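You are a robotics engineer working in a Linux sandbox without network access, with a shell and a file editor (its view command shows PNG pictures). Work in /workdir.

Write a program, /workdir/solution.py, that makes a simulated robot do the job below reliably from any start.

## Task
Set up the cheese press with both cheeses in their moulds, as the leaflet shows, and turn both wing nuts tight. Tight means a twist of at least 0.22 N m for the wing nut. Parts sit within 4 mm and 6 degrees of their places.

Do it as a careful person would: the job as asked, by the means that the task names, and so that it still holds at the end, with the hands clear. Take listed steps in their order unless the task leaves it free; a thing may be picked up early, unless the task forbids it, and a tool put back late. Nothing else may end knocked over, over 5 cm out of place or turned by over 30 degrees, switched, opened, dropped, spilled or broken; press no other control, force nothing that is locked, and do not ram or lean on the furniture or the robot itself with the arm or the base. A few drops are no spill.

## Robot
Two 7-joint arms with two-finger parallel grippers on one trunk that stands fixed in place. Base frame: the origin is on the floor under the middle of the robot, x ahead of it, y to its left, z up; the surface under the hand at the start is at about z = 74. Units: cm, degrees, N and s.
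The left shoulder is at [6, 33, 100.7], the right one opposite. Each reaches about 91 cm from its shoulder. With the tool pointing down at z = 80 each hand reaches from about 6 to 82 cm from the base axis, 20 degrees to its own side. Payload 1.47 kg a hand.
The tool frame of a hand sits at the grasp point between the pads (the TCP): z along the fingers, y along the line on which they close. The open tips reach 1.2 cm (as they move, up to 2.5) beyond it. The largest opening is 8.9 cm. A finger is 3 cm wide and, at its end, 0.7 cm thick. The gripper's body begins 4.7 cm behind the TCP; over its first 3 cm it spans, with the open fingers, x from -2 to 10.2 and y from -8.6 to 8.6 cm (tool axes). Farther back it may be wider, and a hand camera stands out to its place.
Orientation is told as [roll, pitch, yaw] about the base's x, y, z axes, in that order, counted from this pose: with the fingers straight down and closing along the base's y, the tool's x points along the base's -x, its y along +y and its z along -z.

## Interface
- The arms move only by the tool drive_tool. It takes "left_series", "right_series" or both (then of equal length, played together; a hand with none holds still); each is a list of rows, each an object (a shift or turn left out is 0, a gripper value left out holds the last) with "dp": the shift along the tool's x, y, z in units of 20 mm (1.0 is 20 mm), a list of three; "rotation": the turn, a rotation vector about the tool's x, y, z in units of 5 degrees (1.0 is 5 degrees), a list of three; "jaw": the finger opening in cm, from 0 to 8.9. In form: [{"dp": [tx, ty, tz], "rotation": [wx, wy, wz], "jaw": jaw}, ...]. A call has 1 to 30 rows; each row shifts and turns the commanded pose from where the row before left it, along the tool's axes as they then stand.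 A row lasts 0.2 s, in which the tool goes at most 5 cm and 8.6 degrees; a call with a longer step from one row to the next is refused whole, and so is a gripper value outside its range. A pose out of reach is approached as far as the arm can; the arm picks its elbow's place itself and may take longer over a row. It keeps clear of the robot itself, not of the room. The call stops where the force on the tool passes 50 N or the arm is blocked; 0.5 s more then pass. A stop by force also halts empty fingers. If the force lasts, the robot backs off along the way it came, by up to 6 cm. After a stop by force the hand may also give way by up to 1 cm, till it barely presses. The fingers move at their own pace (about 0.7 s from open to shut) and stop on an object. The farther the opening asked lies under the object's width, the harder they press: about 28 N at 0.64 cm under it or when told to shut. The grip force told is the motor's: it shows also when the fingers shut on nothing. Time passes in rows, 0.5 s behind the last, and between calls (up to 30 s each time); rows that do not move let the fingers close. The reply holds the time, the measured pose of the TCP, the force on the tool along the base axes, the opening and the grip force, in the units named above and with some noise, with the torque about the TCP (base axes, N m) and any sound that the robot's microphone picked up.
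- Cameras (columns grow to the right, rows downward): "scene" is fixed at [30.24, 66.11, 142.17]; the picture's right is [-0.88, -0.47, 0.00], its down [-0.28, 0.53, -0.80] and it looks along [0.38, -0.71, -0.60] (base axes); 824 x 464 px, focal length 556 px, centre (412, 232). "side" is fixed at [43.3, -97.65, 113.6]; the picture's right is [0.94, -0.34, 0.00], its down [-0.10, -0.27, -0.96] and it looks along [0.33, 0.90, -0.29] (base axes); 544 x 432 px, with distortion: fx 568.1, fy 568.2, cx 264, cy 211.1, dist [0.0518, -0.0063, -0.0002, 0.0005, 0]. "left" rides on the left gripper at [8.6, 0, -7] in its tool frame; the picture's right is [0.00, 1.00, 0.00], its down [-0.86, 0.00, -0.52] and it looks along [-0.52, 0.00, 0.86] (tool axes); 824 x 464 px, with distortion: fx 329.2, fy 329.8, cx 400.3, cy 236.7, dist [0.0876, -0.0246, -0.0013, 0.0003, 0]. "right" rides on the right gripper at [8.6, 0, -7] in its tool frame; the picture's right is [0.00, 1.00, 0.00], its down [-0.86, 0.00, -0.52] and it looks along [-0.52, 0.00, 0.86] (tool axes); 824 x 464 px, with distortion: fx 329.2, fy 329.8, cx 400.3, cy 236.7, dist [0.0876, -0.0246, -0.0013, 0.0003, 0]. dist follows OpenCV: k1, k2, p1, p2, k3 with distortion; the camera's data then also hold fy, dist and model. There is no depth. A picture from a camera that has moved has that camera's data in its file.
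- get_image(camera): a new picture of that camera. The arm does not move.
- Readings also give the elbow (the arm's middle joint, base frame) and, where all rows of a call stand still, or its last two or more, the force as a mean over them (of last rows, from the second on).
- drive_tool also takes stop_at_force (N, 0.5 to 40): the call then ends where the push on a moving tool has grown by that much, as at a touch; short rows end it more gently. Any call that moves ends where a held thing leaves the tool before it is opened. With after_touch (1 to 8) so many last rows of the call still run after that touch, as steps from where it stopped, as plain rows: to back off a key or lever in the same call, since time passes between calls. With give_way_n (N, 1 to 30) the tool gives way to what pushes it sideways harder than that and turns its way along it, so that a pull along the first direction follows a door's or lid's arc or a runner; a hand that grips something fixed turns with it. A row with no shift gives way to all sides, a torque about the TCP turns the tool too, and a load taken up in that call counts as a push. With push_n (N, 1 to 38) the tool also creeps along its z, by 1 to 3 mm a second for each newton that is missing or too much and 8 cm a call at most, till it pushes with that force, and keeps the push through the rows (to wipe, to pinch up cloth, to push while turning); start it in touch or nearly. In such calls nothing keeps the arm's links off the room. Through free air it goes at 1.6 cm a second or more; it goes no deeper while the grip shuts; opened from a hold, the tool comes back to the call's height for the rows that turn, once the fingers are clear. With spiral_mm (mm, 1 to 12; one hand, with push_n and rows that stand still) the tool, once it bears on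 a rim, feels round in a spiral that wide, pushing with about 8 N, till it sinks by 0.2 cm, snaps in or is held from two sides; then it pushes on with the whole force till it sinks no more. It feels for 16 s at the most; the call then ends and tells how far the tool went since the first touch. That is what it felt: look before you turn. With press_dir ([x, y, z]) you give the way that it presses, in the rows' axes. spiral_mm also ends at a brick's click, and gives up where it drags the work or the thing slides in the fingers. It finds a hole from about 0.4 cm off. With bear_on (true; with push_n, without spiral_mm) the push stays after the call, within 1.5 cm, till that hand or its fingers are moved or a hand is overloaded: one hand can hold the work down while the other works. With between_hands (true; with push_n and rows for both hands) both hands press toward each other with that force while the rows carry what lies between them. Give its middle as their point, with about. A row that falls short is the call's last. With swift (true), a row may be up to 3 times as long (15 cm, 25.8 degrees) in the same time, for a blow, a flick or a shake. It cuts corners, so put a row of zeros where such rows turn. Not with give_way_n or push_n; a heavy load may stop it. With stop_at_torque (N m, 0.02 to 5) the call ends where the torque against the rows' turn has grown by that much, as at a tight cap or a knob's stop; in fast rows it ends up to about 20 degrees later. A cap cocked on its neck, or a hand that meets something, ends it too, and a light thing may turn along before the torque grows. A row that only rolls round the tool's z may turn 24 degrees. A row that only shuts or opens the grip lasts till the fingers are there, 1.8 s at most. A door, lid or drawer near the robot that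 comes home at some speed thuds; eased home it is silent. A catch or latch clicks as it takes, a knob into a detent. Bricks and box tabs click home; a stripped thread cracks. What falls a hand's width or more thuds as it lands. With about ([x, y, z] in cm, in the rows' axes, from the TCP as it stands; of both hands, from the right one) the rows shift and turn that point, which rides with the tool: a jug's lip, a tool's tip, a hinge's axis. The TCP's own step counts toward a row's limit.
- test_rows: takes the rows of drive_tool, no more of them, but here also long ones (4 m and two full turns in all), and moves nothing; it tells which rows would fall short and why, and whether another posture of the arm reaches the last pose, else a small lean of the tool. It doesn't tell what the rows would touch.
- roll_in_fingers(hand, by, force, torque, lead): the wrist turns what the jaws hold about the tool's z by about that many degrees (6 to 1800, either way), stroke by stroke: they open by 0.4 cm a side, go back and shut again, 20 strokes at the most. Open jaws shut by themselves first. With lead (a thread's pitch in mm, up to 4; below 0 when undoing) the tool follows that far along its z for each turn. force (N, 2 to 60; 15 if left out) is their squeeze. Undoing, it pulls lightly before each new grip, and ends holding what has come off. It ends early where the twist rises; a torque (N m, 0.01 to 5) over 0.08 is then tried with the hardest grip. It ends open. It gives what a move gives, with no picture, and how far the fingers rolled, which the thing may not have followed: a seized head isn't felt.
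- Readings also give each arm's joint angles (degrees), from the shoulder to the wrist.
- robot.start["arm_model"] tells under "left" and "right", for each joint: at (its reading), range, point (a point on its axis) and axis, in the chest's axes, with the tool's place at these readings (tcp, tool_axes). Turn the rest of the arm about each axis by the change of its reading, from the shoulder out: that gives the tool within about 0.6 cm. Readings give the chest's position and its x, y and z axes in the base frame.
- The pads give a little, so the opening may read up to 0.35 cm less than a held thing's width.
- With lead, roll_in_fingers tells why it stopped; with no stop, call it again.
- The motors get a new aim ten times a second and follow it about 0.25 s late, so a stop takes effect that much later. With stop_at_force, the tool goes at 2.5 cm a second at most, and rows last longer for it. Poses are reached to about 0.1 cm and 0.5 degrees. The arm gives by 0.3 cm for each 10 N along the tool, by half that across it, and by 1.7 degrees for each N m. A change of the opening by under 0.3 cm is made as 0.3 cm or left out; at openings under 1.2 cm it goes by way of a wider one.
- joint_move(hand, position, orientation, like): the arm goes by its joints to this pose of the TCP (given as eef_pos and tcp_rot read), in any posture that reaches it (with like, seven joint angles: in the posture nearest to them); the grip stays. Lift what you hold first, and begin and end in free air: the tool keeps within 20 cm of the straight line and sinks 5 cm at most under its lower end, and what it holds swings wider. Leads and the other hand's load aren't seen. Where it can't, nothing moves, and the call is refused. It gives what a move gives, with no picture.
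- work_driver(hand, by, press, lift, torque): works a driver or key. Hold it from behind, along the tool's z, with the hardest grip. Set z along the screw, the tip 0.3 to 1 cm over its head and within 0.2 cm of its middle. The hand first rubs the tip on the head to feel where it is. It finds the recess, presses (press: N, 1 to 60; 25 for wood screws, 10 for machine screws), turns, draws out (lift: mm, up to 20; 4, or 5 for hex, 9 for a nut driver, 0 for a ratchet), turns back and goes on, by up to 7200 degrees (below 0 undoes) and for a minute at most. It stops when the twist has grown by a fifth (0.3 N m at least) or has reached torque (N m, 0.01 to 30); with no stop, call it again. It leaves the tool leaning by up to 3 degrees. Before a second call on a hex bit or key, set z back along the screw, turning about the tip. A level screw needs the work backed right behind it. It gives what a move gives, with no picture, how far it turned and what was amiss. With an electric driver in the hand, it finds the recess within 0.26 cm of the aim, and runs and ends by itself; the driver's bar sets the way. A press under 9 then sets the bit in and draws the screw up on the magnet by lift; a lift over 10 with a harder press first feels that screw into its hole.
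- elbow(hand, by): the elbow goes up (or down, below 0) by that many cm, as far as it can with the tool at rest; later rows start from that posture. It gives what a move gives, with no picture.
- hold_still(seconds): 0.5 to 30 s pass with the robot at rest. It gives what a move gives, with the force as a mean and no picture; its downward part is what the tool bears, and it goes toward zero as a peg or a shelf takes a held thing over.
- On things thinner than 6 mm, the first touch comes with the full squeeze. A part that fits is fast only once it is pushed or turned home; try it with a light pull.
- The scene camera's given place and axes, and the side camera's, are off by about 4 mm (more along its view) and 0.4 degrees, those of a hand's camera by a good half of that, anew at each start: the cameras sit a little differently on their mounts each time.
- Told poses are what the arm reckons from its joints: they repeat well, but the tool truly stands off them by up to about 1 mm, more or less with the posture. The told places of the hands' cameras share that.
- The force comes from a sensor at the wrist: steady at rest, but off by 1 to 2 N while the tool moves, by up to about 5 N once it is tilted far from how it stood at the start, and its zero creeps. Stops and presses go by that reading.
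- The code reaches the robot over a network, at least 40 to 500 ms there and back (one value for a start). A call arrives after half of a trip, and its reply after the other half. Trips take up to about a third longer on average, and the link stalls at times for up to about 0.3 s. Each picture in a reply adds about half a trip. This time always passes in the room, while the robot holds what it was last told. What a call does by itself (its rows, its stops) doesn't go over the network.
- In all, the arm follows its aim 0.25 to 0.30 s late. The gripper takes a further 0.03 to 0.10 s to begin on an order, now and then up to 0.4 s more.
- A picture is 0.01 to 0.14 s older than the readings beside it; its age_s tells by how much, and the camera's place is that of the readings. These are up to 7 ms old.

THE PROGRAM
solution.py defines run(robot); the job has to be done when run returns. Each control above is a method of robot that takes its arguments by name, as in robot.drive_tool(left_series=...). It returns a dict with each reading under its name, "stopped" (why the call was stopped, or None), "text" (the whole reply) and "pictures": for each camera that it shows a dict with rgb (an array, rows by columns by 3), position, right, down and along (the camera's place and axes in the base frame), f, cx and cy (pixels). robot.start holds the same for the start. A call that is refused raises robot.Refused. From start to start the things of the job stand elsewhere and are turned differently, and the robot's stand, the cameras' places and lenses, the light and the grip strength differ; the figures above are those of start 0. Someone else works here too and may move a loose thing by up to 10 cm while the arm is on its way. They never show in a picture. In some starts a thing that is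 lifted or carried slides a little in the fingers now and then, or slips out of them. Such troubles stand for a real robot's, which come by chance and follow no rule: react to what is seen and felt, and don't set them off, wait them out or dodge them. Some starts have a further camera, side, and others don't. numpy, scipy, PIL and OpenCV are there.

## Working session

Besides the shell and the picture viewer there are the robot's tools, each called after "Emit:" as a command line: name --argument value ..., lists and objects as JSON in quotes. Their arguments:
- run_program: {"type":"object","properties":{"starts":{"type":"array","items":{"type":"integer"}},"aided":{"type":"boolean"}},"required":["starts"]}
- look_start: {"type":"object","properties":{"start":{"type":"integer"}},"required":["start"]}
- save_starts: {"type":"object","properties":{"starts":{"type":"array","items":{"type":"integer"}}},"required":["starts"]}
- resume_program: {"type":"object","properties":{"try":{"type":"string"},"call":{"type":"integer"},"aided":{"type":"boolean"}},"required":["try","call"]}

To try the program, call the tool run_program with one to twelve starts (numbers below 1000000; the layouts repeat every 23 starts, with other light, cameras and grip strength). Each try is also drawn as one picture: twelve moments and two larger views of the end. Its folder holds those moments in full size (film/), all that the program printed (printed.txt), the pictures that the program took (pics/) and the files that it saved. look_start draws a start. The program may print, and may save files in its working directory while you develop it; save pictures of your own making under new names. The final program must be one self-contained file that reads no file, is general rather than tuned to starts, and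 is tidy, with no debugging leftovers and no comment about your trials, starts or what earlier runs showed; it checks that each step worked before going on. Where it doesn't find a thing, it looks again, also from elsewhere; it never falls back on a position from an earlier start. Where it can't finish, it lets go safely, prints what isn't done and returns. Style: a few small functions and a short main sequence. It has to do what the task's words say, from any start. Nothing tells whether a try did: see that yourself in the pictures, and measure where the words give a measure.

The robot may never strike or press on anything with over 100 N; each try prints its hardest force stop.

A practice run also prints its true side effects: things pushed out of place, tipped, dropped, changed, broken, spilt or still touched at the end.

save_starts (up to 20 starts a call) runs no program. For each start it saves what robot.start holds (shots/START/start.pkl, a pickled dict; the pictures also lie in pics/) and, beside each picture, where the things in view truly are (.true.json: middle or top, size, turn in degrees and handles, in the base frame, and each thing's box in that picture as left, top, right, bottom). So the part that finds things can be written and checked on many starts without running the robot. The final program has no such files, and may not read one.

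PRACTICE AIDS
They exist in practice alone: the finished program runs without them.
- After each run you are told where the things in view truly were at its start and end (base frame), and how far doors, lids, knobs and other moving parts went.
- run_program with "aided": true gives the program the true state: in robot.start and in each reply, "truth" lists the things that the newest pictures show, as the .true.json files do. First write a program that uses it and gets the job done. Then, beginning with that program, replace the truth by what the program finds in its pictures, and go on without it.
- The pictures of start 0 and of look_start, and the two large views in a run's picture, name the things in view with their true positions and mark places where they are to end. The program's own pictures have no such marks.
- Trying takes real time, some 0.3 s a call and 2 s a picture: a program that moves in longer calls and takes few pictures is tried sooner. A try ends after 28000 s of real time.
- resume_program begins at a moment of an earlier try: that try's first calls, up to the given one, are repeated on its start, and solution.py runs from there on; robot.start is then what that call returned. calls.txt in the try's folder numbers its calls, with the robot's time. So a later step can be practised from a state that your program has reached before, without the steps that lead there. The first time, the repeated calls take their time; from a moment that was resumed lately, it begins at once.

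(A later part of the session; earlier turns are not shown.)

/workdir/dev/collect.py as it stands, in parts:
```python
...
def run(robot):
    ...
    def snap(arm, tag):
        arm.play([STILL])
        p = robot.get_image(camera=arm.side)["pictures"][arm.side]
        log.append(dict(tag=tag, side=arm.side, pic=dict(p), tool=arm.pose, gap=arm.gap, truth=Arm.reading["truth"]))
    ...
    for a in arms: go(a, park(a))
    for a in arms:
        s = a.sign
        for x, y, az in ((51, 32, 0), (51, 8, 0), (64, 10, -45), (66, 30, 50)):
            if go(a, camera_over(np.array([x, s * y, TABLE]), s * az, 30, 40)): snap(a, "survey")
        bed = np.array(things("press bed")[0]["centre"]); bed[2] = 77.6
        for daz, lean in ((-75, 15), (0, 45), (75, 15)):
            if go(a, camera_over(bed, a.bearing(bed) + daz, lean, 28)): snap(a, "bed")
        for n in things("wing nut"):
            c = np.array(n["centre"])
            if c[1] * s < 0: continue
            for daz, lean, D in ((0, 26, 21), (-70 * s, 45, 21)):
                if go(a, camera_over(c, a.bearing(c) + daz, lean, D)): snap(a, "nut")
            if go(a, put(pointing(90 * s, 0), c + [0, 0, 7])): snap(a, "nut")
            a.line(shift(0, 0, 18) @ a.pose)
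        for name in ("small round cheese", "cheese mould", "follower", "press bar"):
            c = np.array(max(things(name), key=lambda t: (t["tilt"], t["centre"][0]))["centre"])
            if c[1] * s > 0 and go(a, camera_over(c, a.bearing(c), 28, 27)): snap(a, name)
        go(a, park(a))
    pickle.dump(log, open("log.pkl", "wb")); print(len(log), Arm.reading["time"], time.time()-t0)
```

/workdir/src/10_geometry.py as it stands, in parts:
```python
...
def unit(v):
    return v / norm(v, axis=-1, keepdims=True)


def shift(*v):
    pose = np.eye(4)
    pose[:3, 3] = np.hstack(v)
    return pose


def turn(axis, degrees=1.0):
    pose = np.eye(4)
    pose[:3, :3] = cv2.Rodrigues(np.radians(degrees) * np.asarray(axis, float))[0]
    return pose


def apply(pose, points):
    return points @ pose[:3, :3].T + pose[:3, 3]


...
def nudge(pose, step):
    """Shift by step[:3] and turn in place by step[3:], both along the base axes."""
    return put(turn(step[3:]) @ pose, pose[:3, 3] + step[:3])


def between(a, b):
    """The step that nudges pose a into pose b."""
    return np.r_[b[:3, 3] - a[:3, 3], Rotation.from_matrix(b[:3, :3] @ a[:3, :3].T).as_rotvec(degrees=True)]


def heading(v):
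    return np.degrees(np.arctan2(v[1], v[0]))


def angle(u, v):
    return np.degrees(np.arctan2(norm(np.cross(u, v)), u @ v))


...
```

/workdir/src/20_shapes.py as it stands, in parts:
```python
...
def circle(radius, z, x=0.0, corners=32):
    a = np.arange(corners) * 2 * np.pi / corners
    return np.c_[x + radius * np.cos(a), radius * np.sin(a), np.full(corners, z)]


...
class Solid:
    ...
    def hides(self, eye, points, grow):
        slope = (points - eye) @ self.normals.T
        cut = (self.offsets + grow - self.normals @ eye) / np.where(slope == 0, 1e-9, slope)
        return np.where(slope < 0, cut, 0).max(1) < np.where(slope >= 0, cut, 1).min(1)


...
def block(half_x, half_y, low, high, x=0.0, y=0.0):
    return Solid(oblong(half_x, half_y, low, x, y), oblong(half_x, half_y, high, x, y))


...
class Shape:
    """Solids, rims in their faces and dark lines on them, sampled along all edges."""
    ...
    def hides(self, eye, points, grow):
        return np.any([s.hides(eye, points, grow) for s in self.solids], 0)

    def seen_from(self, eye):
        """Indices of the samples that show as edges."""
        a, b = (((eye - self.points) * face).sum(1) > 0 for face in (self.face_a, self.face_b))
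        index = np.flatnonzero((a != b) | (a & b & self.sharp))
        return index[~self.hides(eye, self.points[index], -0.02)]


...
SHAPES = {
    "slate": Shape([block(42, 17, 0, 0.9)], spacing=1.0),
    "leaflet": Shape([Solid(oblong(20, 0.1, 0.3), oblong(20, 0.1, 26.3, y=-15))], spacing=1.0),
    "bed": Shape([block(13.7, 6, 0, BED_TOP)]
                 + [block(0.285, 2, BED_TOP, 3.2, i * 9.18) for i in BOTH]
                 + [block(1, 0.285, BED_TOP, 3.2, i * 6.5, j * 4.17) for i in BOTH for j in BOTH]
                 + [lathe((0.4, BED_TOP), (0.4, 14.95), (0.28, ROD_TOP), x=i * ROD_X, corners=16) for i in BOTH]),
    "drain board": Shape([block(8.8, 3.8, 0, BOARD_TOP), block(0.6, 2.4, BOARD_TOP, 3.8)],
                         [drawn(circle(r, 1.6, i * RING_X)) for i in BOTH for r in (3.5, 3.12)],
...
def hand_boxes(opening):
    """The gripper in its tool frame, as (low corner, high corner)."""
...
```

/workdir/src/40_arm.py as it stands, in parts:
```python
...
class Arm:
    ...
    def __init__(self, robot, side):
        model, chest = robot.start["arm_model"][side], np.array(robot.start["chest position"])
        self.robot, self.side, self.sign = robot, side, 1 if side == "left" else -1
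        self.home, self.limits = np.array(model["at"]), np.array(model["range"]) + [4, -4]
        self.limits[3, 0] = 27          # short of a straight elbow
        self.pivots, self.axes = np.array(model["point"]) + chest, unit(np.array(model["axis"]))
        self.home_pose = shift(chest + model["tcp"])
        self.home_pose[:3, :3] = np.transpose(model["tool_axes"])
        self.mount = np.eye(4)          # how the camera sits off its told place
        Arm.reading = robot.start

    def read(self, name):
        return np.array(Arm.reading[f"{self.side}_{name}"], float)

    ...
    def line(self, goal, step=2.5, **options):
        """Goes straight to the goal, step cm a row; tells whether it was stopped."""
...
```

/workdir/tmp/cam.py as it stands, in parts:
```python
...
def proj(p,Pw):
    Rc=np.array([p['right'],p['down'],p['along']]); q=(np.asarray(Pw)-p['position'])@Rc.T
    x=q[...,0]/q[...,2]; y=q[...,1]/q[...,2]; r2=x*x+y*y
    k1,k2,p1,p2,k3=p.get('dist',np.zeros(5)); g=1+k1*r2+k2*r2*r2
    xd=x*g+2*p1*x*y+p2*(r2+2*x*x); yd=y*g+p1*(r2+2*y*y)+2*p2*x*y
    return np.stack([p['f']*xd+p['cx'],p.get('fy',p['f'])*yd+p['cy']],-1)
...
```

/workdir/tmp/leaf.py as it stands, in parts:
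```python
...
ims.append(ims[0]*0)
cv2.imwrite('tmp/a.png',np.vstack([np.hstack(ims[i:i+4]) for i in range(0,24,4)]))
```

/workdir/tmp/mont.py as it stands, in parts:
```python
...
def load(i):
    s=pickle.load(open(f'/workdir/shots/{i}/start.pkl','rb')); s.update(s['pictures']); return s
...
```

```bash
cd /workdir; cat > dev/data.py <<'E'
import glob,pickle,sys
import numpy as np
NAMES={'press bed':'bed','drain board':'drain board','cheese mould':'mould','small round cheese':'cheese','follower':'follower','press bar':'bar','wing nut':'wing nut','cheese press parts board':'slate'}
def logs():
    out={}
    for f in sorted(glob.glob('/workdir/runs/009_*/log.pkl')+glob.glob('/workdir/runs/010_*/log.pkl')):
        out[int(f.split('start')[1].split('/')[0])]=f
    return dict(sorted(out.items()))
E
cat > tmp/col.py <<'E'
import sys; sys.path[:0]=['dev','tmp']
from data import *; from cam import proj
import cv2
import matplotlib; matplotlib.use('Agg'); import matplotlib.pyplot as plt
S={}
for k,f in logs().items():
    L=pickle.load(open(f,'rb'))
    for side in('left','right'):
        V=[l for l in L if l['side']==side and l['tag']=='survey']
        px=np.vstack([l['pic']['rgb'][::4,::4].reshape(-1,3) for l in V]).astype(float)+1
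        m=(px.max(1)/px.min(1)<1.35)&(px.mean(1)>60)&(px.mean(1)<190); g=np.median(px[m],0); print(k,side[0],g,end=' ')
        for l in V:
            p=l['pic']; im=cv2.GaussianBlur(p['rgb'],(0,0),.7).astype(float)+1
            for t in l['truth']:
                n=NAMES.get(t['name']); c=np.array(t['centre']); rng=np.random.default_rng(0)
                if n is None: continue
                u=np.array([np.cos(np.radians(t['yaw'])),np.sin(np.radians(t['yaw'])),0]); w=np.cross([0,0,1],u)
                if n=='cheese': P=c+rng.uniform(-1.3,1.3,(6,3))
                elif n=='mould': a=rng.uniform(0,6.3,6); P=c+np.c_[2.7*np.cos(a),2.7*np.sin(a),np.full(6,1.5)]
                elif n=='follower': P=c+rng.uniform(-1.2,1.2,(6,3))*[1,1,0]+[0,0,-1.4]
                elif n=='bar': P=c+rng.uniform(-10,10,(6,1))*u
                elif n=='drain board': P=c+rng.uniform(-7,7,(6,1))*u+rng.uniform(-2.5,2.5,(6,1))*w+[0,0,-1]
                elif n=='wing nut': P=c+np.array([[-1.6],[-1.3],[1.3],[1.6]])*u
                elif n=='slate': P=c+rng.uniform(-35,35,(10,1))*[0,1,0]+[-24,0,0]; n='table'
                else: continue
                q=(P-p['position'])@p['along']; uv=proj(p,P).round().astype(int); ok=(q>5)&(uv[:,0]>60)&(uv[:,0]<760)&(uv[:,1]>5)&(uv[:,1]<280)
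                S.setdefault(n,[]).extend(im[uv[ok,1],uv[ok,0]]/g)
    print()
fig,ax=plt.subplots(1,2,figsize=(16,8))
for n,v in S.items():
    v=np.log(np.array(v)); ax[0].plot(v[:,0]-v[:,1],v[:,1]-v[:,2],'.',ms=3,label=n); ax[1].plot(v[:,1],v[:,1]-v[:,2],'.',ms=3)
ax[0].legend(); ax[0].grid(); ax[1].grid(); ax[0].set_ylim(-.2,2.2); ax[1].set_ylim(-.2,2.2); plt.tight_layout(); plt.savefig('tmp/a.png',dpi=80)
E
python3 tmp/col.py
```

```text
Traceback (most recent call last):
  File "/workdir/tmp/col.py", line 4, in <module>
    import matplotlib; matplotlib.use('Agg'); import matplotlib.pyplot as plt
    ^^^^^^^^^^^^^^^^^
ModuleNotFoundError: No module named 'matplotlib'
```

```bash
cd /workdir; python3 - <<'E'
s=open('tmp/col.py').read()
s=s.replace("import matplotlib; matplotlib.use('Agg'); import matplotlib.pyplot as plt\n","")
s=s[:s.index('fig,ax')]+'''
im=np.full((700,1400,3),255,np.uint8); C=[(0,0,255),(0,160,0),(255,0,0),(0,170,255),(200,0,200),(0,0,0),(200,200,0)]
fy=lambda y:int(650-y*290)
for t in np.arange(0,2.2,.2): cv2.line(im,(0,fy(t)),(1400,fy(t)),(220,220,220)); cv2.putText(im,'%.1f'%t,(0,fy(t)),0,.4,0)
for t in np.arange(-.2,1,.1): x=int(150+t*600); cv2.line(im,(x,0),(x,700),(220,220,220)); cv2.putText(im,'%.1f'%t,(x,690),0,.4,0)
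for t in np.arange(-1.2,1.1,.2): x=int(1100+t*250); cv2.line(im,(x,0),(x,700),(220,220,220)); cv2.putText(im,'%.1f'%t,(x,690),0,.4,0)
for i,(n,v) in enumerate(S.items()):
    cv2.putText(im,n,(40,20+20*i),0,.6,C[i],2)
    for r,g,b in np.log(np.array(v)): cv2.circle(im,(int(150+(r-g)*600),fy(g-b)),1,C[i],-1); cv2.circle(im,(int(1100+g*250),fy(g-b)),1,C[i],-1)
cv2.imwrite('tmp/a.png',im)
'''
open('tmp/col.py','w').write(s)
E
python3 tmp/col.py
```

```text
1 l [144. 137. 129.] 1 r [117. 119. 115.] 
3 l [146. 137. 130.] 3 r [105. 107. 102.] 
4 l [116. 117. 117.] 4 r [106. 110. 114.] 
5 l [121. 122. 119.] 5 r [107. 112. 110.] 
6 l [ 95. 103. 109.] 6 r [116. 122. 126.] 
10 l [105. 111. 117.] 10 r [ 91.  96. 101.] 
12 l [113. 114. 112.] 12 r [119. 119. 115.] 
14 l [151. 148. 144.] 14 r [126. 126. 125.] 
15 l [135. 140. 135.] 15 r [119. 119. 113.] 
17 l [111. 116. 122.] 17 r [101. 106. 112.] 
19 l [ 97. 102. 109.] 19 r [122. 129. 136.] 
20 l [112. 113. 111.] 20 r [110. 111. 109.] 
21 l [112. 117. 113.] 21 r [105. 115. 114.] 
```

View /workdir/tmp/a.png

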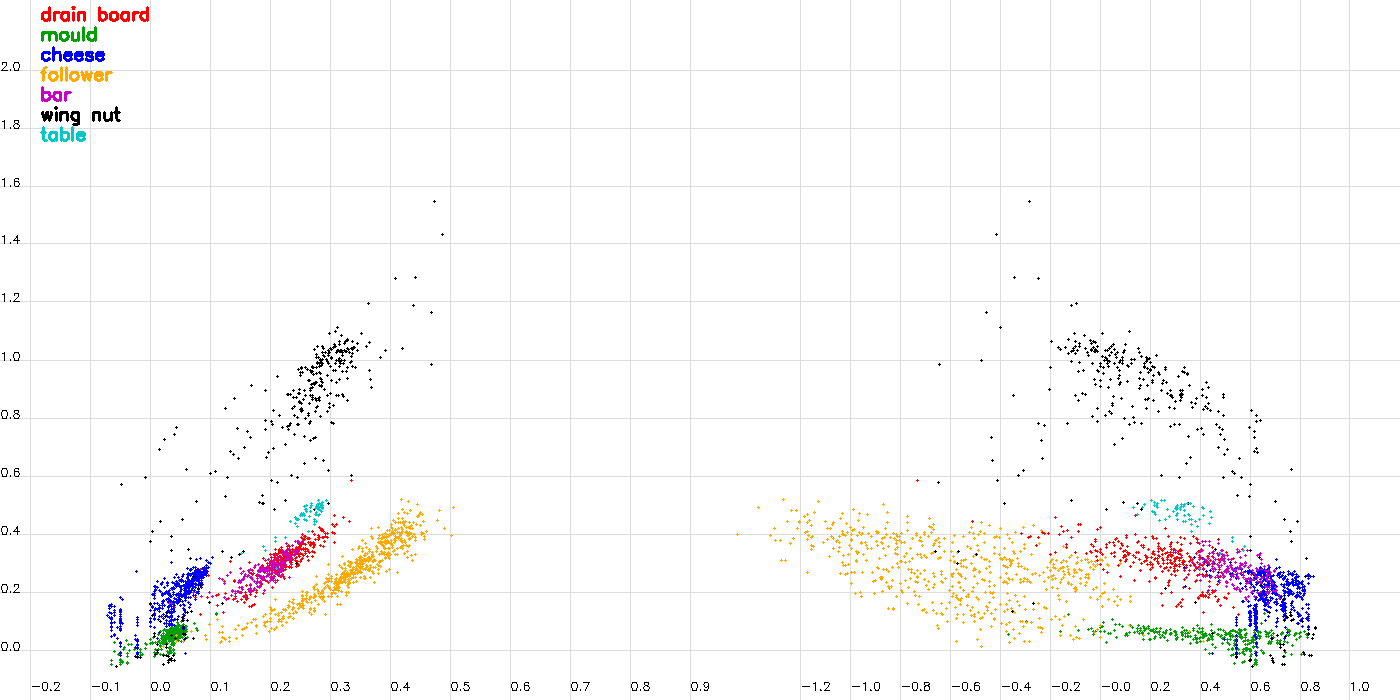

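```bash
cd /workdir; cat > src/30_vision.py <<'E'
# ---------------------------------------------------------------- seeing

# Colours, from the logs of red / green, green / blue and brightness, all relative to the slate.
COLOURS = {
    "slate": lambda r, y, v: (abs(r) < 0.08) & (abs(y) < 0.1) & (abs(v) < 0.5),
    "leaflet": lambda r, y, v: (r < 0.12) & (y < 0.2) & (v > 0.3),
    "cheese": lambda r, y, v: (y > 0.1) & (y > 2.2 * r) & (y < 0.42) & (v > 0.25),
    "mould": lambda r, y, v: (r < 0.09) & (y < 0.11) & (v > 0.25),
    "follower": lambda r, y, v: (r > 0.16) & (r > y - 0.03) & (v < 0.2),
    **dict.fromkeys(["bar", "drain board"], lambda r, y, v: (r > 0.1) & (y > r) & (y < 0.46) & (v > -0.3)),
    **dict.fromkeys(["bed", "wing nut"], lambda r, y, v: (y > 0.62) & (y > 2.5 * r) & (v > -0.9)),
}
DIRECTIONS = 8


@dataclass(eq=False)
class Part:
    kind: str
    pose: np.ndarray
    support: float = 0.0        # the share of its edges that the last fit found

    @property
    def shape(self):
        return SHAPES[self.kind]

    @property
    def at(self):
        return self.pose[:3, 3]

    @property
    def tilt(self):
        return angle(self.pose[:3, 2], Z)


class View:
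    """An undistorted picture of a hand's camera."""

    def __init__(self, arm):
        picture = arm.robot.get_image(camera=arm.side)["pictures"][arm.side]
        self.arm, self.tool = arm, arm.pose
        self.fingers = Shape([block(*(b - a)[:2] / 2, a[2], b[2], *(a + b)[:2] / 2)
                              for a, b in np.array(hand_boxes(arm.gap)[:8])])
        self.told = shift(picture["position"])
        self.told[:3, :3] = np.transpose([picture[name] for name in ("right", "down", "along")])
        self.lens = np.array([[picture["f"], 0, picture["cx"]], [0, picture.get("fy", picture["f"]), picture["cy"]],
                              [0, 0, 1]])
        self.size = picture["rgb"].shape[1::-1]
        maps = cv2.initUndistortRectifyMap(self.lens, np.array(picture.get("dist", np.zeros(5))), None, self.lens,
                                           self.size, cv2.CV_32FC1)
        self.valid = cv2.remap(np.pad(np.ones(np.subtract(self.size[::-1], 12), np.uint8), 6), *maps, cv2.INTER_NEAREST)
        rgb = cv2.remap(picture["rgb"], *maps, cv2.INTER_CUBIC, borderMode=cv2.BORDER_REPLICATE)
        self.rgb = cv2.GaussianBlur(rgb.astype(np.float32), (0, 0), 0.7)
        self.lab = cv2.cvtColor(self.rgb / 255, cv2.COLOR_RGB2Lab)
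        self.cache = {}

    @property
    def pose(self):
        return self.told @ self.arm.mount

    @property
    def eye(self):
        return self.pose[:3, 3]

    def project(self, points):
        scaled = apply(inv(self.pose), points) @ self.lens.T
        return scaled[:, :2] / np.maximum(scaled[:, 2:], 1e-3)

    def normals(self, points, tangents):
        return unit(self.project(points + 0.01 * tangents) - self.project(points) + 1e-9)[:, ::-1] * [1, -1]

    def grey(self):
        """The middle colour of the greyish pixels, most of which are slate."""
        pixels = self.rgb[::4, ::4].reshape(-1, 3) + 1
        return np.median(pixels[(pixels.max(1) < 1.35 * pixels.min(1)) & (abs(pixels.mean(1) - 130) < 70)], 0)

    def coloured(self, kind):
        """For each pixel, how far off the nearest one of the kind's colour is."""
        r, g, b = np.log((self.rgb + 1) / self.arm.grey).transpose(2, 0, 1)
        mask = cv2.medianBlur(COLOURS[kind](r - g, g - b, g).astype(np.uint8), 3)
        return cv2.distanceTransform(1 - mask, cv2.DIST_L2, 3)

    def edges(self, kind):
        """The distance map of the kind's colour, and a stack of maps of the edges beside it, one for each direction."""
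        if kind not in self.cache:
            far = self.coloured(kind)
            du, dv = (cv2.Sobel(self.lab, cv2.CV_32F, i, 1 - i, scale=1 / 8) for i in (1, 0))
            cos, sin = (du * du - dv * dv).sum(2), 2 * (du * dv).sum(2)
            gain = np.clip(np.hypot(cos, sin) ** 0.5 / 2.5 - 0.2, 0, 1) * np.clip(2 - far / 3, 0, 1) * self.valid
            double = np.arctan2(sin, cos)
            stack = [cv2.GaussianBlur(gain * np.maximum(np.cos(double - a), 0) ** 2, (0, 0), 1.5)
                     for a in np.arange(DIRECTIONS, dtype=np.float32) * 2 * np.pi / DIRECTIONS]
            self.cache = {kind: (far, np.vstack(stack))}
        return self.cache[kind]

    def trace(self, part, others, width):
        """Looks for the part's edges within about width pixels. Gives points, normals, misses and weights."""
        index = part.shape.seen_from(apply(inv(part.pose), self.eye))
        points = apply(part.pose, part.shape.points[index])
        clear = sample(self.valid, self.project(points)[None], cv2.INTER_NEAREST)[0] > 0
        for pose, shape in [(self.tool, self.fingers)] + [(p.pose, p.shape) for p in others if p is not part]:
            clear &= ~shape.hides(apply(inv(pose), self.eye), apply(inv(pose), points), 0.1 * (shape is self.fingers) - 0.02)
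        index, points = index[clear], points[clear]
        if len(index) < 8:
            return np.zeros((0, 3)), np.zeros((0, 2)), np.zeros(0), np.zeros(0)
        normals = self.normals(points, part.shape.tangents[index] @ part.pose[:3, :3].T)
        steps = np.arange(-3 * width - 2, 3 * width + 2.01, 0.5)
        line = self.project(points)[:, None] + normals[:, None] * steps[:, None]
        profile = np.mean([sample(self.lab, line + k * normals[:, None, ::-1] * [1, -1], cv2.INTER_CUBIC)
                           for k in (-1.5, 0, 1.5)], 0)
        strength = np.where(part.shape.dark[index, None],
                            np.maximum(profile[:, :-8, 0] + profile[:, 8:, 0] - 2 * profile[:, 4:-4, 0], 0) / 2,
                            norm(profile[:, 5:-3] - profile[:, 3:-5], axis=2))
        before, here, after, steps = strength[:, :-2], strength[:, 1:-1], strength[:, 2:], steps[5:-5]
        merit = (here > before) * (here >= after) * np.minimum(here, 6) * np.exp(-0.5 * (steps / width) ** 2)
        best = np.arange(len(index)), merit.argmax(1)
        fine = 0.25 * (before - after)[best] / np.minimum((before - 2 * here + after)[best], -1e-6)
        return points, normals, steps[best[1]] + fine.clip(-1, 1), np.clip((here[best] - 0.7) / 3, 0, 1) * (merit[best] > 0)


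def sample(image, pixels, method=cv2.INTER_LINEAR):
    return cv2.remap(image, pixels.astype(np.float32), None, method)


def match(kind, views, poses, offsets):
    """How well each pose, shifted by each offset, fits the edges: the mean of its two best views."""
    shape, scores = SHAPES[kind], np.zeros((len(views), len(poses), len(offsets)), np.float32)
    for view, score in zip(views, scores):
        far, stack = view.edges(kind)
        middles = apply(poses[0], shape.points.mean(0)) + offsets
        ranges = norm(middles - view.eye, axis=1)
        reach = np.ptp(shape.points, axis=0).max() * 0.4 * view.lens[0, 0] / ranges
        near = np.flatnonzero(sample(1e4 - far, view.project(middles)[None], cv2.INTER_NEAREST)[0] > 1e4 - reach)
        if not len(near):
            continue
        camera = view.lens @ inv(view.pose)[:3]
        moved = (offsets[near] @ camera[:, :3].T).astype(np.float32).T[:, :, None]
        for pose, row in zip(poses, score):
            typical = shift(offsets[ranges.argmin()]) @ pose
            index = shape.seen_from(apply(inv(typical), view.eye))
            index = index[np.linspace(0, len(index) - 1, 70).astype(int)]
            normals = view.normals(apply(typical, shape.points[index]), shape.tangents[index] @ pose[:3, :3].T)
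            layer = np.round(heading(normals.T) / 180 * DIRECTIONS) % DIRECTIONS * view.size[1]
            u, v, w = moved + apply(camera, apply(pose, shape.points[index])).astype(np.float32).T[:, None]
            v = np.clip(v / w, 0, view.size[1] - 1) + layer.astype(np.float32)
            row[near] = cv2.remap(stack, u / w, v, cv2.INTER_NEAREST).mean(1)
    return np.sort(scores, 0)[-2:].mean(0)


def fit(parts, views, others=(), widths=(3, 2, 1.2, 1, 1), arms=()):
    """Moves the parts, and the camera mounts of the arms given, till their edges meet those in the views."""
    loose = list(parts) + list(arms)
    first = [part.pose for part in parts]
    trust = np.diag(np.tile([1, 1, 1, 0.15, 0.15, 0.15], len(parts)).tolist() + [2, 2, 2, 2, 2, 2] * len(arms)) ** 2
    for width in widths:
        slopes, misses, weights = [], [], []
        for i, part in enumerate(parts):
            traces = [(view, *view.trace(part, others, width)) for view in views]
            found = np.concatenate([weight * (abs(miss) < 1) for _, _, _, miss, weight in traces])
            part.support = found.sum() / (len(found) + 10)
            for view, points, normals, miss, weight in traces:
                pull = np.stack([((view.project(points + 1e-3 * a) - view.project(points)) * normals).sum(1)
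                                 for a in (X, Y, Z)], 1) * 1e3
                slope = np.zeros((len(points), len(loose), 6))
                slope[:, i] = np.c_[pull, np.radians(np.cross(points - part.at, pull))]
                if view.arm in arms:
                    axes = view.pose[:3, :3]
                    slope[:, loose.index(view.arm)] = -np.c_[pull @ axes, np.radians(np.cross(points - view.eye, pull)) @ axes]
                slopes.append(slope.reshape(-1, 6 * len(loose)))
                misses.append(miss)
                weights.append(weight ** 2)
        slope, miss, weight = map(np.concatenate, (slopes, misses, weights))
        back = np.concatenate([between(p.pose, pose) for p, pose in zip(parts, first)]
                              + [between(arm.mount, np.eye(4)) for arm in arms])
        step = np.zeros(len(back))
        for _ in range(5):
            weighted = slope.T * weight / (1 + ((slope @ step - miss) / (0.5 * width)) ** 2)
            step = np.linalg.solve(weighted @ slope + trust, weighted @ miss + trust @ back)
        for part, change in zip(parts, step.reshape(-1, 6)):
            part.pose = nudge(part.pose, change)
        for arm, change in zip(arms, step.reshape(-1, 6)[len(parts):]):
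            arm.mount = arm.mount @ nudge(np.eye(4), change)


def grid(reach_x, reach_y, step):
    x, y = (np.arange(-int(reach / step), int(reach / step) + 1) * step for reach in (reach_x, reach_y))
    return np.stack(np.meshgrid(x, y, 0), -1).reshape(-1, 3)


def peaks(kind, views, poses, offsets, count, apart):
    """The best matches that lie apart from each other, as (score, part)."""
    scores, found = match(kind, views, poses, offsets), []
    for _ in range(count):
        i, j = np.unravel_index(scores.argmax(), scores.shape)
        found.append((scores[i, j], Part(kind, shift(offsets[j]) @ poses[i])))
        scores[:, norm(offsets - offsets[j], axis=1) < apart] = 0
    return found


E
cat > dev/off.py <<'E'
import sys,time,pickle; sys.path[:0]=['/workdir/dev']
from data import *
import glob
for f in sorted(glob.glob('/workdir/src/[1-4]*.py')): exec(compile(open(f).read(),f,'exec'))
np.set_printoptions(suppress=True,linewidth=200,precision=2)
class FakeArm:
    def __init__(s,side): s.side=side; s.mount=np.eye(4); s.robot=s
    def get_image(s,camera): return {'pictures':{camera:s.rec['pic']}}
    def view(s,rec):
        s.rec=rec; s.pose=rec['tool']; s.gap=rec['gap']; v=View(s); v.rec=rec; v.tag=rec['tag']; return v
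def load(k):
    L=pickle.load(open(logs()[k],'rb')); arms={s:FakeArm(s) for s in('left','right')}
    V=[arms[l['side']].view(l) for l in L]
    for a in arms.values(): a.grey=np.median([v.grey() for v in V if v.arm is a and v.tag=='survey'],0)
    return arms,V
MID={'bed':7.55,'drain board':1.9,'mould':2.8,'cheese':1.8,'follower':2.4,'bar':.8,'wing nut':1.2,'slate':.45}
def err(part,truth):
    T=[t for t in truth if NAMES.get(t['name'])==part.kind]
    if not T: return None
    c=apply(part.pose,Z*MID[part.kind]); t=min(T,key=lambda t:norm(c-t['centre']))
    dy=(heading(part.pose[:3,0])-t['yaw']+90)%180-90 if part.kind not in('cheese','mould','follower') else 0
    return np.r_[c-t['centre'],dy,part.tilt-t['tilt']]
def draw(v,parts,scale=1):
    im=cv2.resize(v.rgb[:,:,::-1].clip(0,255).astype(np.uint8),None,fx=scale,fy=scale,interpolation=cv2.INTER_CUBIC)
    for p in parts:
        P,n,m,w=v.trace(p,parts,1)
        for (a,b),mm,ww in zip((v.project(P)+.5)*scale-.5,m,w): cv2.circle(im,(int(round(a)),int(round(b))),1 if scale>1.5 else 0,(0,255,0) if abs(mm)<1 and ww>.3 else (0,0,255),-1)
    return im
E
cat > tmp/t5.py <<'E'
exec(open('dev/off.py').read())
mid=shift(62,-3,74.9); G=grid(28,58,.6)
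def yaws(step,lo=0,hi=180): return [mid@turn(Z,y) for y in np.arange(lo,hi,step)]
lie=[mid@turn(Z,y)@shift(0,1.2,.45)@turn(X,90) for y in range(0,360,20)]
for k in map(int,sys.argv[1:]):
    arms,V=load(k); S=[v for v in V if v.tag=='survey']; tr=S[0].rec['truth']; print('start',k)
    for kind,poses,n in (('slate',[shift(0,0,-.9)@p for p in yaws(1,80,101)],1),('leaflet',[shift(0,0,-.9)@p for p in yaws(2,76,105)],1),('bed',yaws(4),1),('drain board',yaws(4),1),('bar',yaws(3),1),('cheese',[mid],2),('mould',[mid],2),('follower',[mid],2),('wing nut',lie,2)):
        t=time.time(); F=peaks(kind,S,poses,G,n+1,4)
        print('  %-11s %.1fs'%(kind,time.time()-t),' | '.join('%.2f %s'%(s,(p.at.round(0) if err(p,tr) is None else err(p,tr)[[0,1,3]].round(1))) for s,p in F))
E
python3 tmp/t5.py 1 3 15
```

```text
start 1
  slate       2.0s 0.38 [61.  1. 74.] | 0.32 [61.  7. 74.]
  leaflet     0.8s 0.14 [ 79. -13.  74.] | 0.13 [79. -9. 74.]
  bed         1.9s 0.20 [-0.2  0.1 -2. ] | 0.07 [-12.2  10.9  82. ]
  drain board 3.2s 0.64 [-0.1 -0.3  1. ] | 0.35 [-2.5  9.3 -7. ]
  bar         4.5s 0.54 [-0.4  0.1 -1. ] | 0.47 [-4.6  2.5 -1. ]
  cheese      0.3s 0.70 [0.6 0.2 0. ] | 0.68 [0.6 0.1 0. ] | 0.34 [-16.2 -16.7   0. ]
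  mould       0.3s 0.62 [0.6 0.1 0. ] | 0.52 [0.3 0.6 0. ] | 0.24 [ 12.3 -14.4   0. ]
  follower    0.3s 0.64 [-0.3 -0.1  0. ] | 0.53 [-0.4  0.3  0. ] | 0.11 [8.1 2.9 0. ]
  wing nut    0.4s 0.49 [0.2 0.1 2. ] | 0.34 [ 14.  -23.3 -38. ] | 0.32 [-0.1 -0.1 -8. ]
start 3
  slate       1.8s 0.35 [ 58. -10.  74.] | 0.32 [ 58. -19.  74.]
  leaflet     0.8s 0.20 [ 79. -10.  74.] | 0.17 [ 79. -14.  74.]
  bed         1.8s 0.17 [0.4 0.2 4. ] | 0.07 [ -2.6 -16.  -60. ]
  drain board 3.5s 0.66 [-0.2  0.1 -1. ] | 0.34 [ 8.8  3.7 -5. ]
  bar         4.7s 0.52 [-0.3  0.1 -1. ] | 0.50 [ 15.9  31.3 -58. ]
  cheese      0.3s 0.75 [-0.1 -0.2  0. ] | 0.74 [-0.2 -0.1  0. ] | 0.25 [-19.9 -12.2   0. ]
  mould       0.3s 0.52 [ 0.  -0.4  0. ] | 0.52 [ 0.6 -0.1  0. ] | 0.22 [10.2 -8.2  0. ]
  follower    0.3s 0.50 [ 0.3 -0.3  0. ] | 0.41 [-0.1 -0.3  0. ] | 0.19 [13.1  8.7  0. ]
  wing nut    0.4s 0.57 [-0.3  0.1  2. ] | 0.54 [-0.4 -0.3 -2. ] | 0.32 [12.8 12.9 78. ]
start 15
  slate       2.0s 0.39 [66. -9. 74.] | 0.36 [66.  6. 74.]
  leaflet     0.9s 0.15 [ 84. -13.  74.] | 0.15 [ 84. -17.  74.]
  bed         1.8s 0.14 [-0.4 -0.1  2. ] | 0.08 [-13.   -9.7 -82. ]
  drain board 3.4s 0.64 [ 0.1  0.  -1. ] | 0.40 [-1.1  9.6 -1. ]
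  bar         4.7s 0.50 [-19.7  20.3 -90. ] | 0.50 [ 0.1 -0.1  0. ]
  cheese      0.3s 0.72 [0.1 0.  0. ] | 0.72 [-0.2 -0.1  0. ] | 0.15 [-11.6 -18.1   0. ]
  mould       0.3s 0.71 [ 0.  -0.1  0. ] | 0.65 [ 0.1 -0.1  0. ] | 0.19 [-11.3   0.5   0. ]
  follower    0.3s 0.61 [0.  0.1 0. ] | 0.46 [-0.4  0.1  0. ] | 0.16 [-11.4  21.7   0. ]
  wing nut    0.4s 0.45 [-0.3 -0.2 -2. ] | 0.32 [  0.4  -0.3 -11. ] | 0.25 [24.4  3.3  9. ]
```

```bash
cd /workdir; cat > tmp/t6.py <<'E'
exec(open('dev/off.py').read())
mid=shift(62,-3,74.9); G=grid(28,58,.6)
def yaws(step,lo=0,hi=180): return [mid@turn(Z,y) for y in np.arange(lo,hi,step)]
def mnt(a): return between(np.eye(4),a.mount)
for k in map(int,sys.argv[1:]):
    arms,V=load(k); S=[v for v in V if v.tag=='survey']; B=[v for v in V if v.tag=='bed']; tr=S[0].rec['truth']; print('start',k,len(B))
    P=[peaks(kind,S,yaws(4),G,1,4)[0][1] for kind in('bed','drain board')]
    t=time.time(); A=list(arms.values())
    fit(P,S+B,P,(5,4,3,2,1.5,1,1),A); print('  %.1fs'%(time.time()-t),*[mnt(a) for a in A],*['%.2f'%p.support for p in P])
    for kind in('cheese','mould','follower'): P+=[p for s,p in peaks(kind,S,[mid],G,2,4)]
    fit(P[2:],S,P)
    t=time.time(); fit(P,S+B,P,(1.5,1,1),A); print('  %.1fs'%(time.time()-t),*[mnt(a) for a in A])
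    print('  ',*['%s %.2f %s'%(p.kind[:3],p.support,np.array2string(err(p,tr)[[0,1,2,4]],precision=2)) for p in P])
    pickle.dump(({s:a.mount for s,a in arms.items()},[(p.kind,p.pose) for p in P]),open(f'tmp/cal_{k}.pkl','wb'))
E
python3 tmp/t6.py 1 3 4 5 6 10 > tmp/o1.txt & python3 tmp/t6.py 12 14 15 17 19 20 21 > tmp/o2.txt; wait; cat tmp/o1.txt tmp/o2.txt | sed 's/  */ /g'
```

```text
start 1 6
 1.5s [ 0.01 0.11 0.1 -0.39 0.18 -0.01] [ 0.22 -0.15 -0.17 0.02 -0.15 0.05] 0.63 0.81
 3.4s [-0.01 0.13 0.15 -0.34 0.21 -0.01] [ 0.23 -0.15 -0.18 0.02 -0.15 0.05]
 bed 0.63 [ 0.01 -0.09 -0.03 0.22] dra 0.80 [-0.02 -0.08 0.03 0.09] che 0.93 [ 0.01 -0.09 0.02 1.1 ] che 0.94 [ 0.03 -0.05 -0. 2.4 ] mou 0.67 [ 0.03 -0.08 -0.02 0.88] mou 0.72 [ 0.07 -0.06 -0.02 0.3 ] fol 0.80 [-0.01 -0.12 -0.11 0.57] fol 0.81 [-0.05 -0.12 -0.07 0.21]
start 3 6
 1.5s [ 0.14 -0.35 0.04 -0.33 -0.42 -0.1 ] [-0.01 0.07 0.52 -0.02 -0.08 0.16] 0.37 0.81
 3.1s [ 0.12 -0.32 0.08 -0.27 -0.37 -0.11] [-0.01 0.04 0.5 -0.06 -0.05 0.18]
 bed 0.38 [0.29 0.03 0.03 0.71] dra 0.81 [-0.05 0.07 0.03 0.19] che 0.96 [0.02 0.05 0.07 1.17] che 0.98 [-0. 0.07 0.06 0.3 ] mou 0.72 [ 0. -0. 0.08 1.05] mou 0.70 [-0. 0.02 0.19 -0.65] fol 0.80 [ 0.02 0.05 -0.11 0.17] fol 0.78 [ 0.04 -0. -0.07 0.78]
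start 4 6
 1.5s [ 0.06 -0.35 -0.31 -0.07 0.25 -0.43] [-0.2 -0.14 0.51 -0.19 0.43 -0.38] 0.53 0.76
 4.7s [ 0.12 -0.39 -0.42 -0.14 0.14 -0.36] [-0.21 -0.13 0.54 -0.21 0.4 -0.44]
 bed 0.53 [ 0.09 -0.07 0.02 0.33] dra 0.72 [ 0.09 -0.14 0.07 0.2 ] che 0.90 [ 0.04 -0.04 -0.04 0.6 ] che 0.86 [ 0.08 -0.04 -0.15 1.84] mou 0.65 [ 0.06 -0.06 -0.07 0.77] mou 0.65 [ 0.16 -0.03 -0.15 0.27] fol 0.71 [ 0.11 -0.06 0. 0.41] fol 0.64 [ 0.11 -0.14 0.03 0.66]
start 5 4
 1.4s [ 0.07 -0.09 0.21 0.15 -0.26 0.03] [-0.03 -0.1 0.24 0.32 0.3 0.01] 0.66 0.83
 1.1s [ 0.08 -0.08 0.22 0.17 -0.25 0.02] [-0.03 -0.09 0.25 0.33 0.29 0.02]
 bed 0.65 [-0.01 0.03 -0.09 0.26] dra 0.83 [ 0. 0.05 -0.05 0.48] che 0.98 [-0.02 0.04 -0.03 0.15] che 0.98 [-0.02 0.03 -0.04 0.24] mou 0.82 [-0.02 0.03 0. 1.2 ] mou 0.85 [-0.05 0.02 0.08 1.24] fol 0.86 [ 0.02 0. -0.21 0.43] fol 0.82 [ 0.03 0. -0.21 0.75]
start 6 4
 1.3s [ 0.09 0.1 -0.31 0.01 0.11 -0.02] [ 0.02 0.13 -0.39 -0.32 -0.1 -0.09] 0.57 0.81
 1.5s [ 0.09 0.09 -0.25 0. 0.14 0. ] [ 0.02 0.14 -0.36 -0.3 -0.1 -0.06]
 bed 0.57 [ 0.03 -0.12 0.14 0.17] dra 0.82 [ 0.01 -0.12 0.2 0.15] che 0.90 [ 0.05 -0.13 0.16 1.03] che 0.82 [-0.05 -0.29 0.4 1.66] mou 0.73 [-0.03 -0.18 0.34 0.75] mou 0.62 [-0.23 -0.3 0.58 -1.15] fol 0.77 [ 0. -0.17 0.1 0.74] fol 0.73 [ 0.03 -0.12 0.07 0.93]
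start 10 6
 1.2s [ 0.13 0.2 -0.44 -0.05 0. -0.01] [ 0.02 -0.15 -0.24 -0. 0.14 0.04] 0.65 0.86
 2.3s [ 0.12 0.2 -0.42 -0.03 0.03 -0. ] [ 0.04 -0.17 -0.23 -0.03 0.12 0.04]
 bed 0.65 [-0.01 -0. 0.04 0.06] dra 0.86 [-0.03 0.06 0.08 0.37] che 0.99 [0.01 0.09 0.08 0.3 ] che 0.97 [0.06 0.03 0.08 0.15] mou 0.81 [0.02 0.04 0.07 1.16] mou 0.86 [0.04 0.04 0.16 1.35] fol 0.83 [-0.02 0.03 -0.05 0.37] fol 0.81 [-0.03 -0.02 -0.05 0.37]
start 12 6
 1.6s [-0. 0.22 0.42 0.09 -0.25 0.13] [ 0.16 -0.23 0.22 0.08 0.05 0.3 ] 0.63 0.81
 3.8s [-0.02 0.21 0.42 0.06 -0.22 0.12] [ 0.16 -0.23 0.22 0.08 0.05 0.31]
 bed 0.63 [0.03 0.02 0.07 0.24] dra 0.81 [0.02 0.01 0.1 0.16] che 0.98 [ 0.02 -0.01 0.1 0.29] che 0.94 [ 0. -0.03 0.16 0.07] mou 0.53 [-0.11 0.1 0.19 5.03] mou 0.87 [-0. -0.02 0.15 0.75] fol 0.76 [ 0.03 -0.01 0.03 0.22] fol 0.84 [0.04 0.02 0.04 0.52]
start 14 6
 1.7s [ 0.01 -0.15 -0.1 -0.15 0.04 -0.05] [-0.09 -0. 0.27 -0.21 -0.05 0.01] 0.71 0.85
 3.9s [ 0.02 -0.12 -0.1 -0.09 0.04 -0.05] [-0.09 0.04 0.27 -0.13 -0.06 -0.02]
 bed 0.71 [ 0.03 0.05 -0.03 0.15] dra 0.85 [0.02 0.01 0.07 0.3 ] che 0.98 [-0.02 0.07 -0.01 0.51] che 0.99 [-0.01 0.06 0.01 0.09] mou 0.79 [-0.01 0.09 0.02 1.16] mou 0.74 [-0.02 0.11 0.04 0.93] fol 0.89 [ 0.05 0.03 -0.08 0.37] fol 0.85 [ 0.04 0.05 -0.03 0.45]
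start 15 4
 1.4s [-0.33 -0.23 -0.01 -0.25 0.63 -0.09] [ 0.01 -0.26 -0.2 -0.19 -0.03 0.18] 0.71 0.86
 4.1s [-0.27 -0.2 -0.02 -0.18 0.54 -0.11] [-0.01 -0.22 -0.18 -0.11 0.02 0.19]
 bed 0.71 [0.05 0.05 0.12 0.16] dra 0.86 [0.01 0.04 0.2 0.08] che 0.97 [0.02 0.04 0.15 0.55] che 0.98 [0.01 0.04 0.17 0.56] mou 0.85 [-0.01 0.01 0.19 0.96] mou 0.76 [0.02 0.04 0.17 0.32] fol 0.86 [0.02 0.04 0.12 0.82] fol 0.84 [ 0.07 -0. 0.02 0.6 ]
start 17 6
 1.5s [-0.01 0.08 0.15 -0.17 0.32 -0.01] [ 0.32 -0.11 -0.01 -0.04 0.2 0.13] 0.64 0.87
 1.4s [-0.03 0.07 0.19 -0.18 0.36 -0.01] [ 0.33 -0.11 0.01 -0.03 0.2 0.14]
 bed 0.64 [-0.06 0.04 0.03 0.12] dra 0.87 [-0.09 0.01 0.09 0.13] che 0.99 [-0.06 -0.08 0.06 0.18] che 0.97 [-0.07 -0.03 0.04 0.44] mou 0.83 [-0.07 -0.03 0.04 0.88] mou 0.77 [-0.02 -0.03 0.1 -0.33] fol 0.83 [-0.05 0.05 0.02 0.17] fol 0.83 [-0.04 0. -0.06 0.46]
start 19 4
 1.4s [ 0.01 0.14 0.02 0.1 -0.11 -0.03] [ 0.44 -0.05 0.29 0.22 0.12 -0.14] 0.57 0.82
 3.3s [-0.01 0.12 0.06 0.09 -0.08 -0.03] [ 0.45 -0.04 0.32 0.23 0.09 -0.12]
 bed 0.57 [-0.11 -0.09 -0.01 0.29] dra 0.82 [-0.1 -0.1 -0.01 0.19] che 0.97 [ 0. -0.15 0.01 0.36] che 0.90 [ 0.01 -0.17 -0.01 0.62] mou 0.77 [-0.05 -0.11 0.03 0.86] mou 0.84 [-0.08 -0.13 0.13 1. ] fol 0.81 [-0.09 -0.05 -0.07 0.99] fol 0.77 [-0.09 -0.03 -0.09 0.83]
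start 20 4
 1.3s [-0.04 0.03 0.33 -0.1 -0.18 0.19] [ 0.4 0.05 0.05 -0.09 0.09 0.33] 0.65 0.86
 0.9s [-0.02 0.04 0.34 -0.07 -0.2 0.2 ] [ 0.4 0.06 0.06 -0.08 0.09 0.33]
 bed 0.65 [ 0.06 0.02 -0.05 0.12] dra 0.86 [ 0.03 0.03 -0.02 0.26] che 0.98 [0.05 0.04 0.01 0.19] che 0.97 [0.04 0.03 0.03 0.15] mou 0.86 [ 0.01 -0.01 0.18 1.07] mou 0.84 [0.04 0.04 0.05 1.09] fol 0.86 [ 0.08 0.01 -0.15 0.46] fol 0.87 [ 0.05 -0. -0.14 0.28]
start 21 6
 1.1s [-0.1 0.02 -0.14 -0.15 0.21 -0.11] [ 0.24 -0.1 0.17 0.08 0.17 -0.12] 0.65 0.85
 1.0s [-0.08 0.03 -0.15 -0.12 0.18 -0.1 ] [ 0.23 -0.11 0.17 0.06 0.18 -0.1 ]
 bed 0.65 [-0.05 -0.04 0.13 0.13] dra 0.85 [-0.12 -0.05 0.21 -0.6 ] che 0.97 [-0.07 -0.02 0.1 0.36] che 0.99 [-0.08 -0.04 0.16 0.38] mou 0.83 [-0.07 -0.05 0.13 0.87] mou 0.87 [-0.08 -0.05 0.15 0.84] fol 0.85 [-0.06 -0.05 0.07 0.59] fol 0.86 [-0.05 -0.05 0.1 0.39]
```

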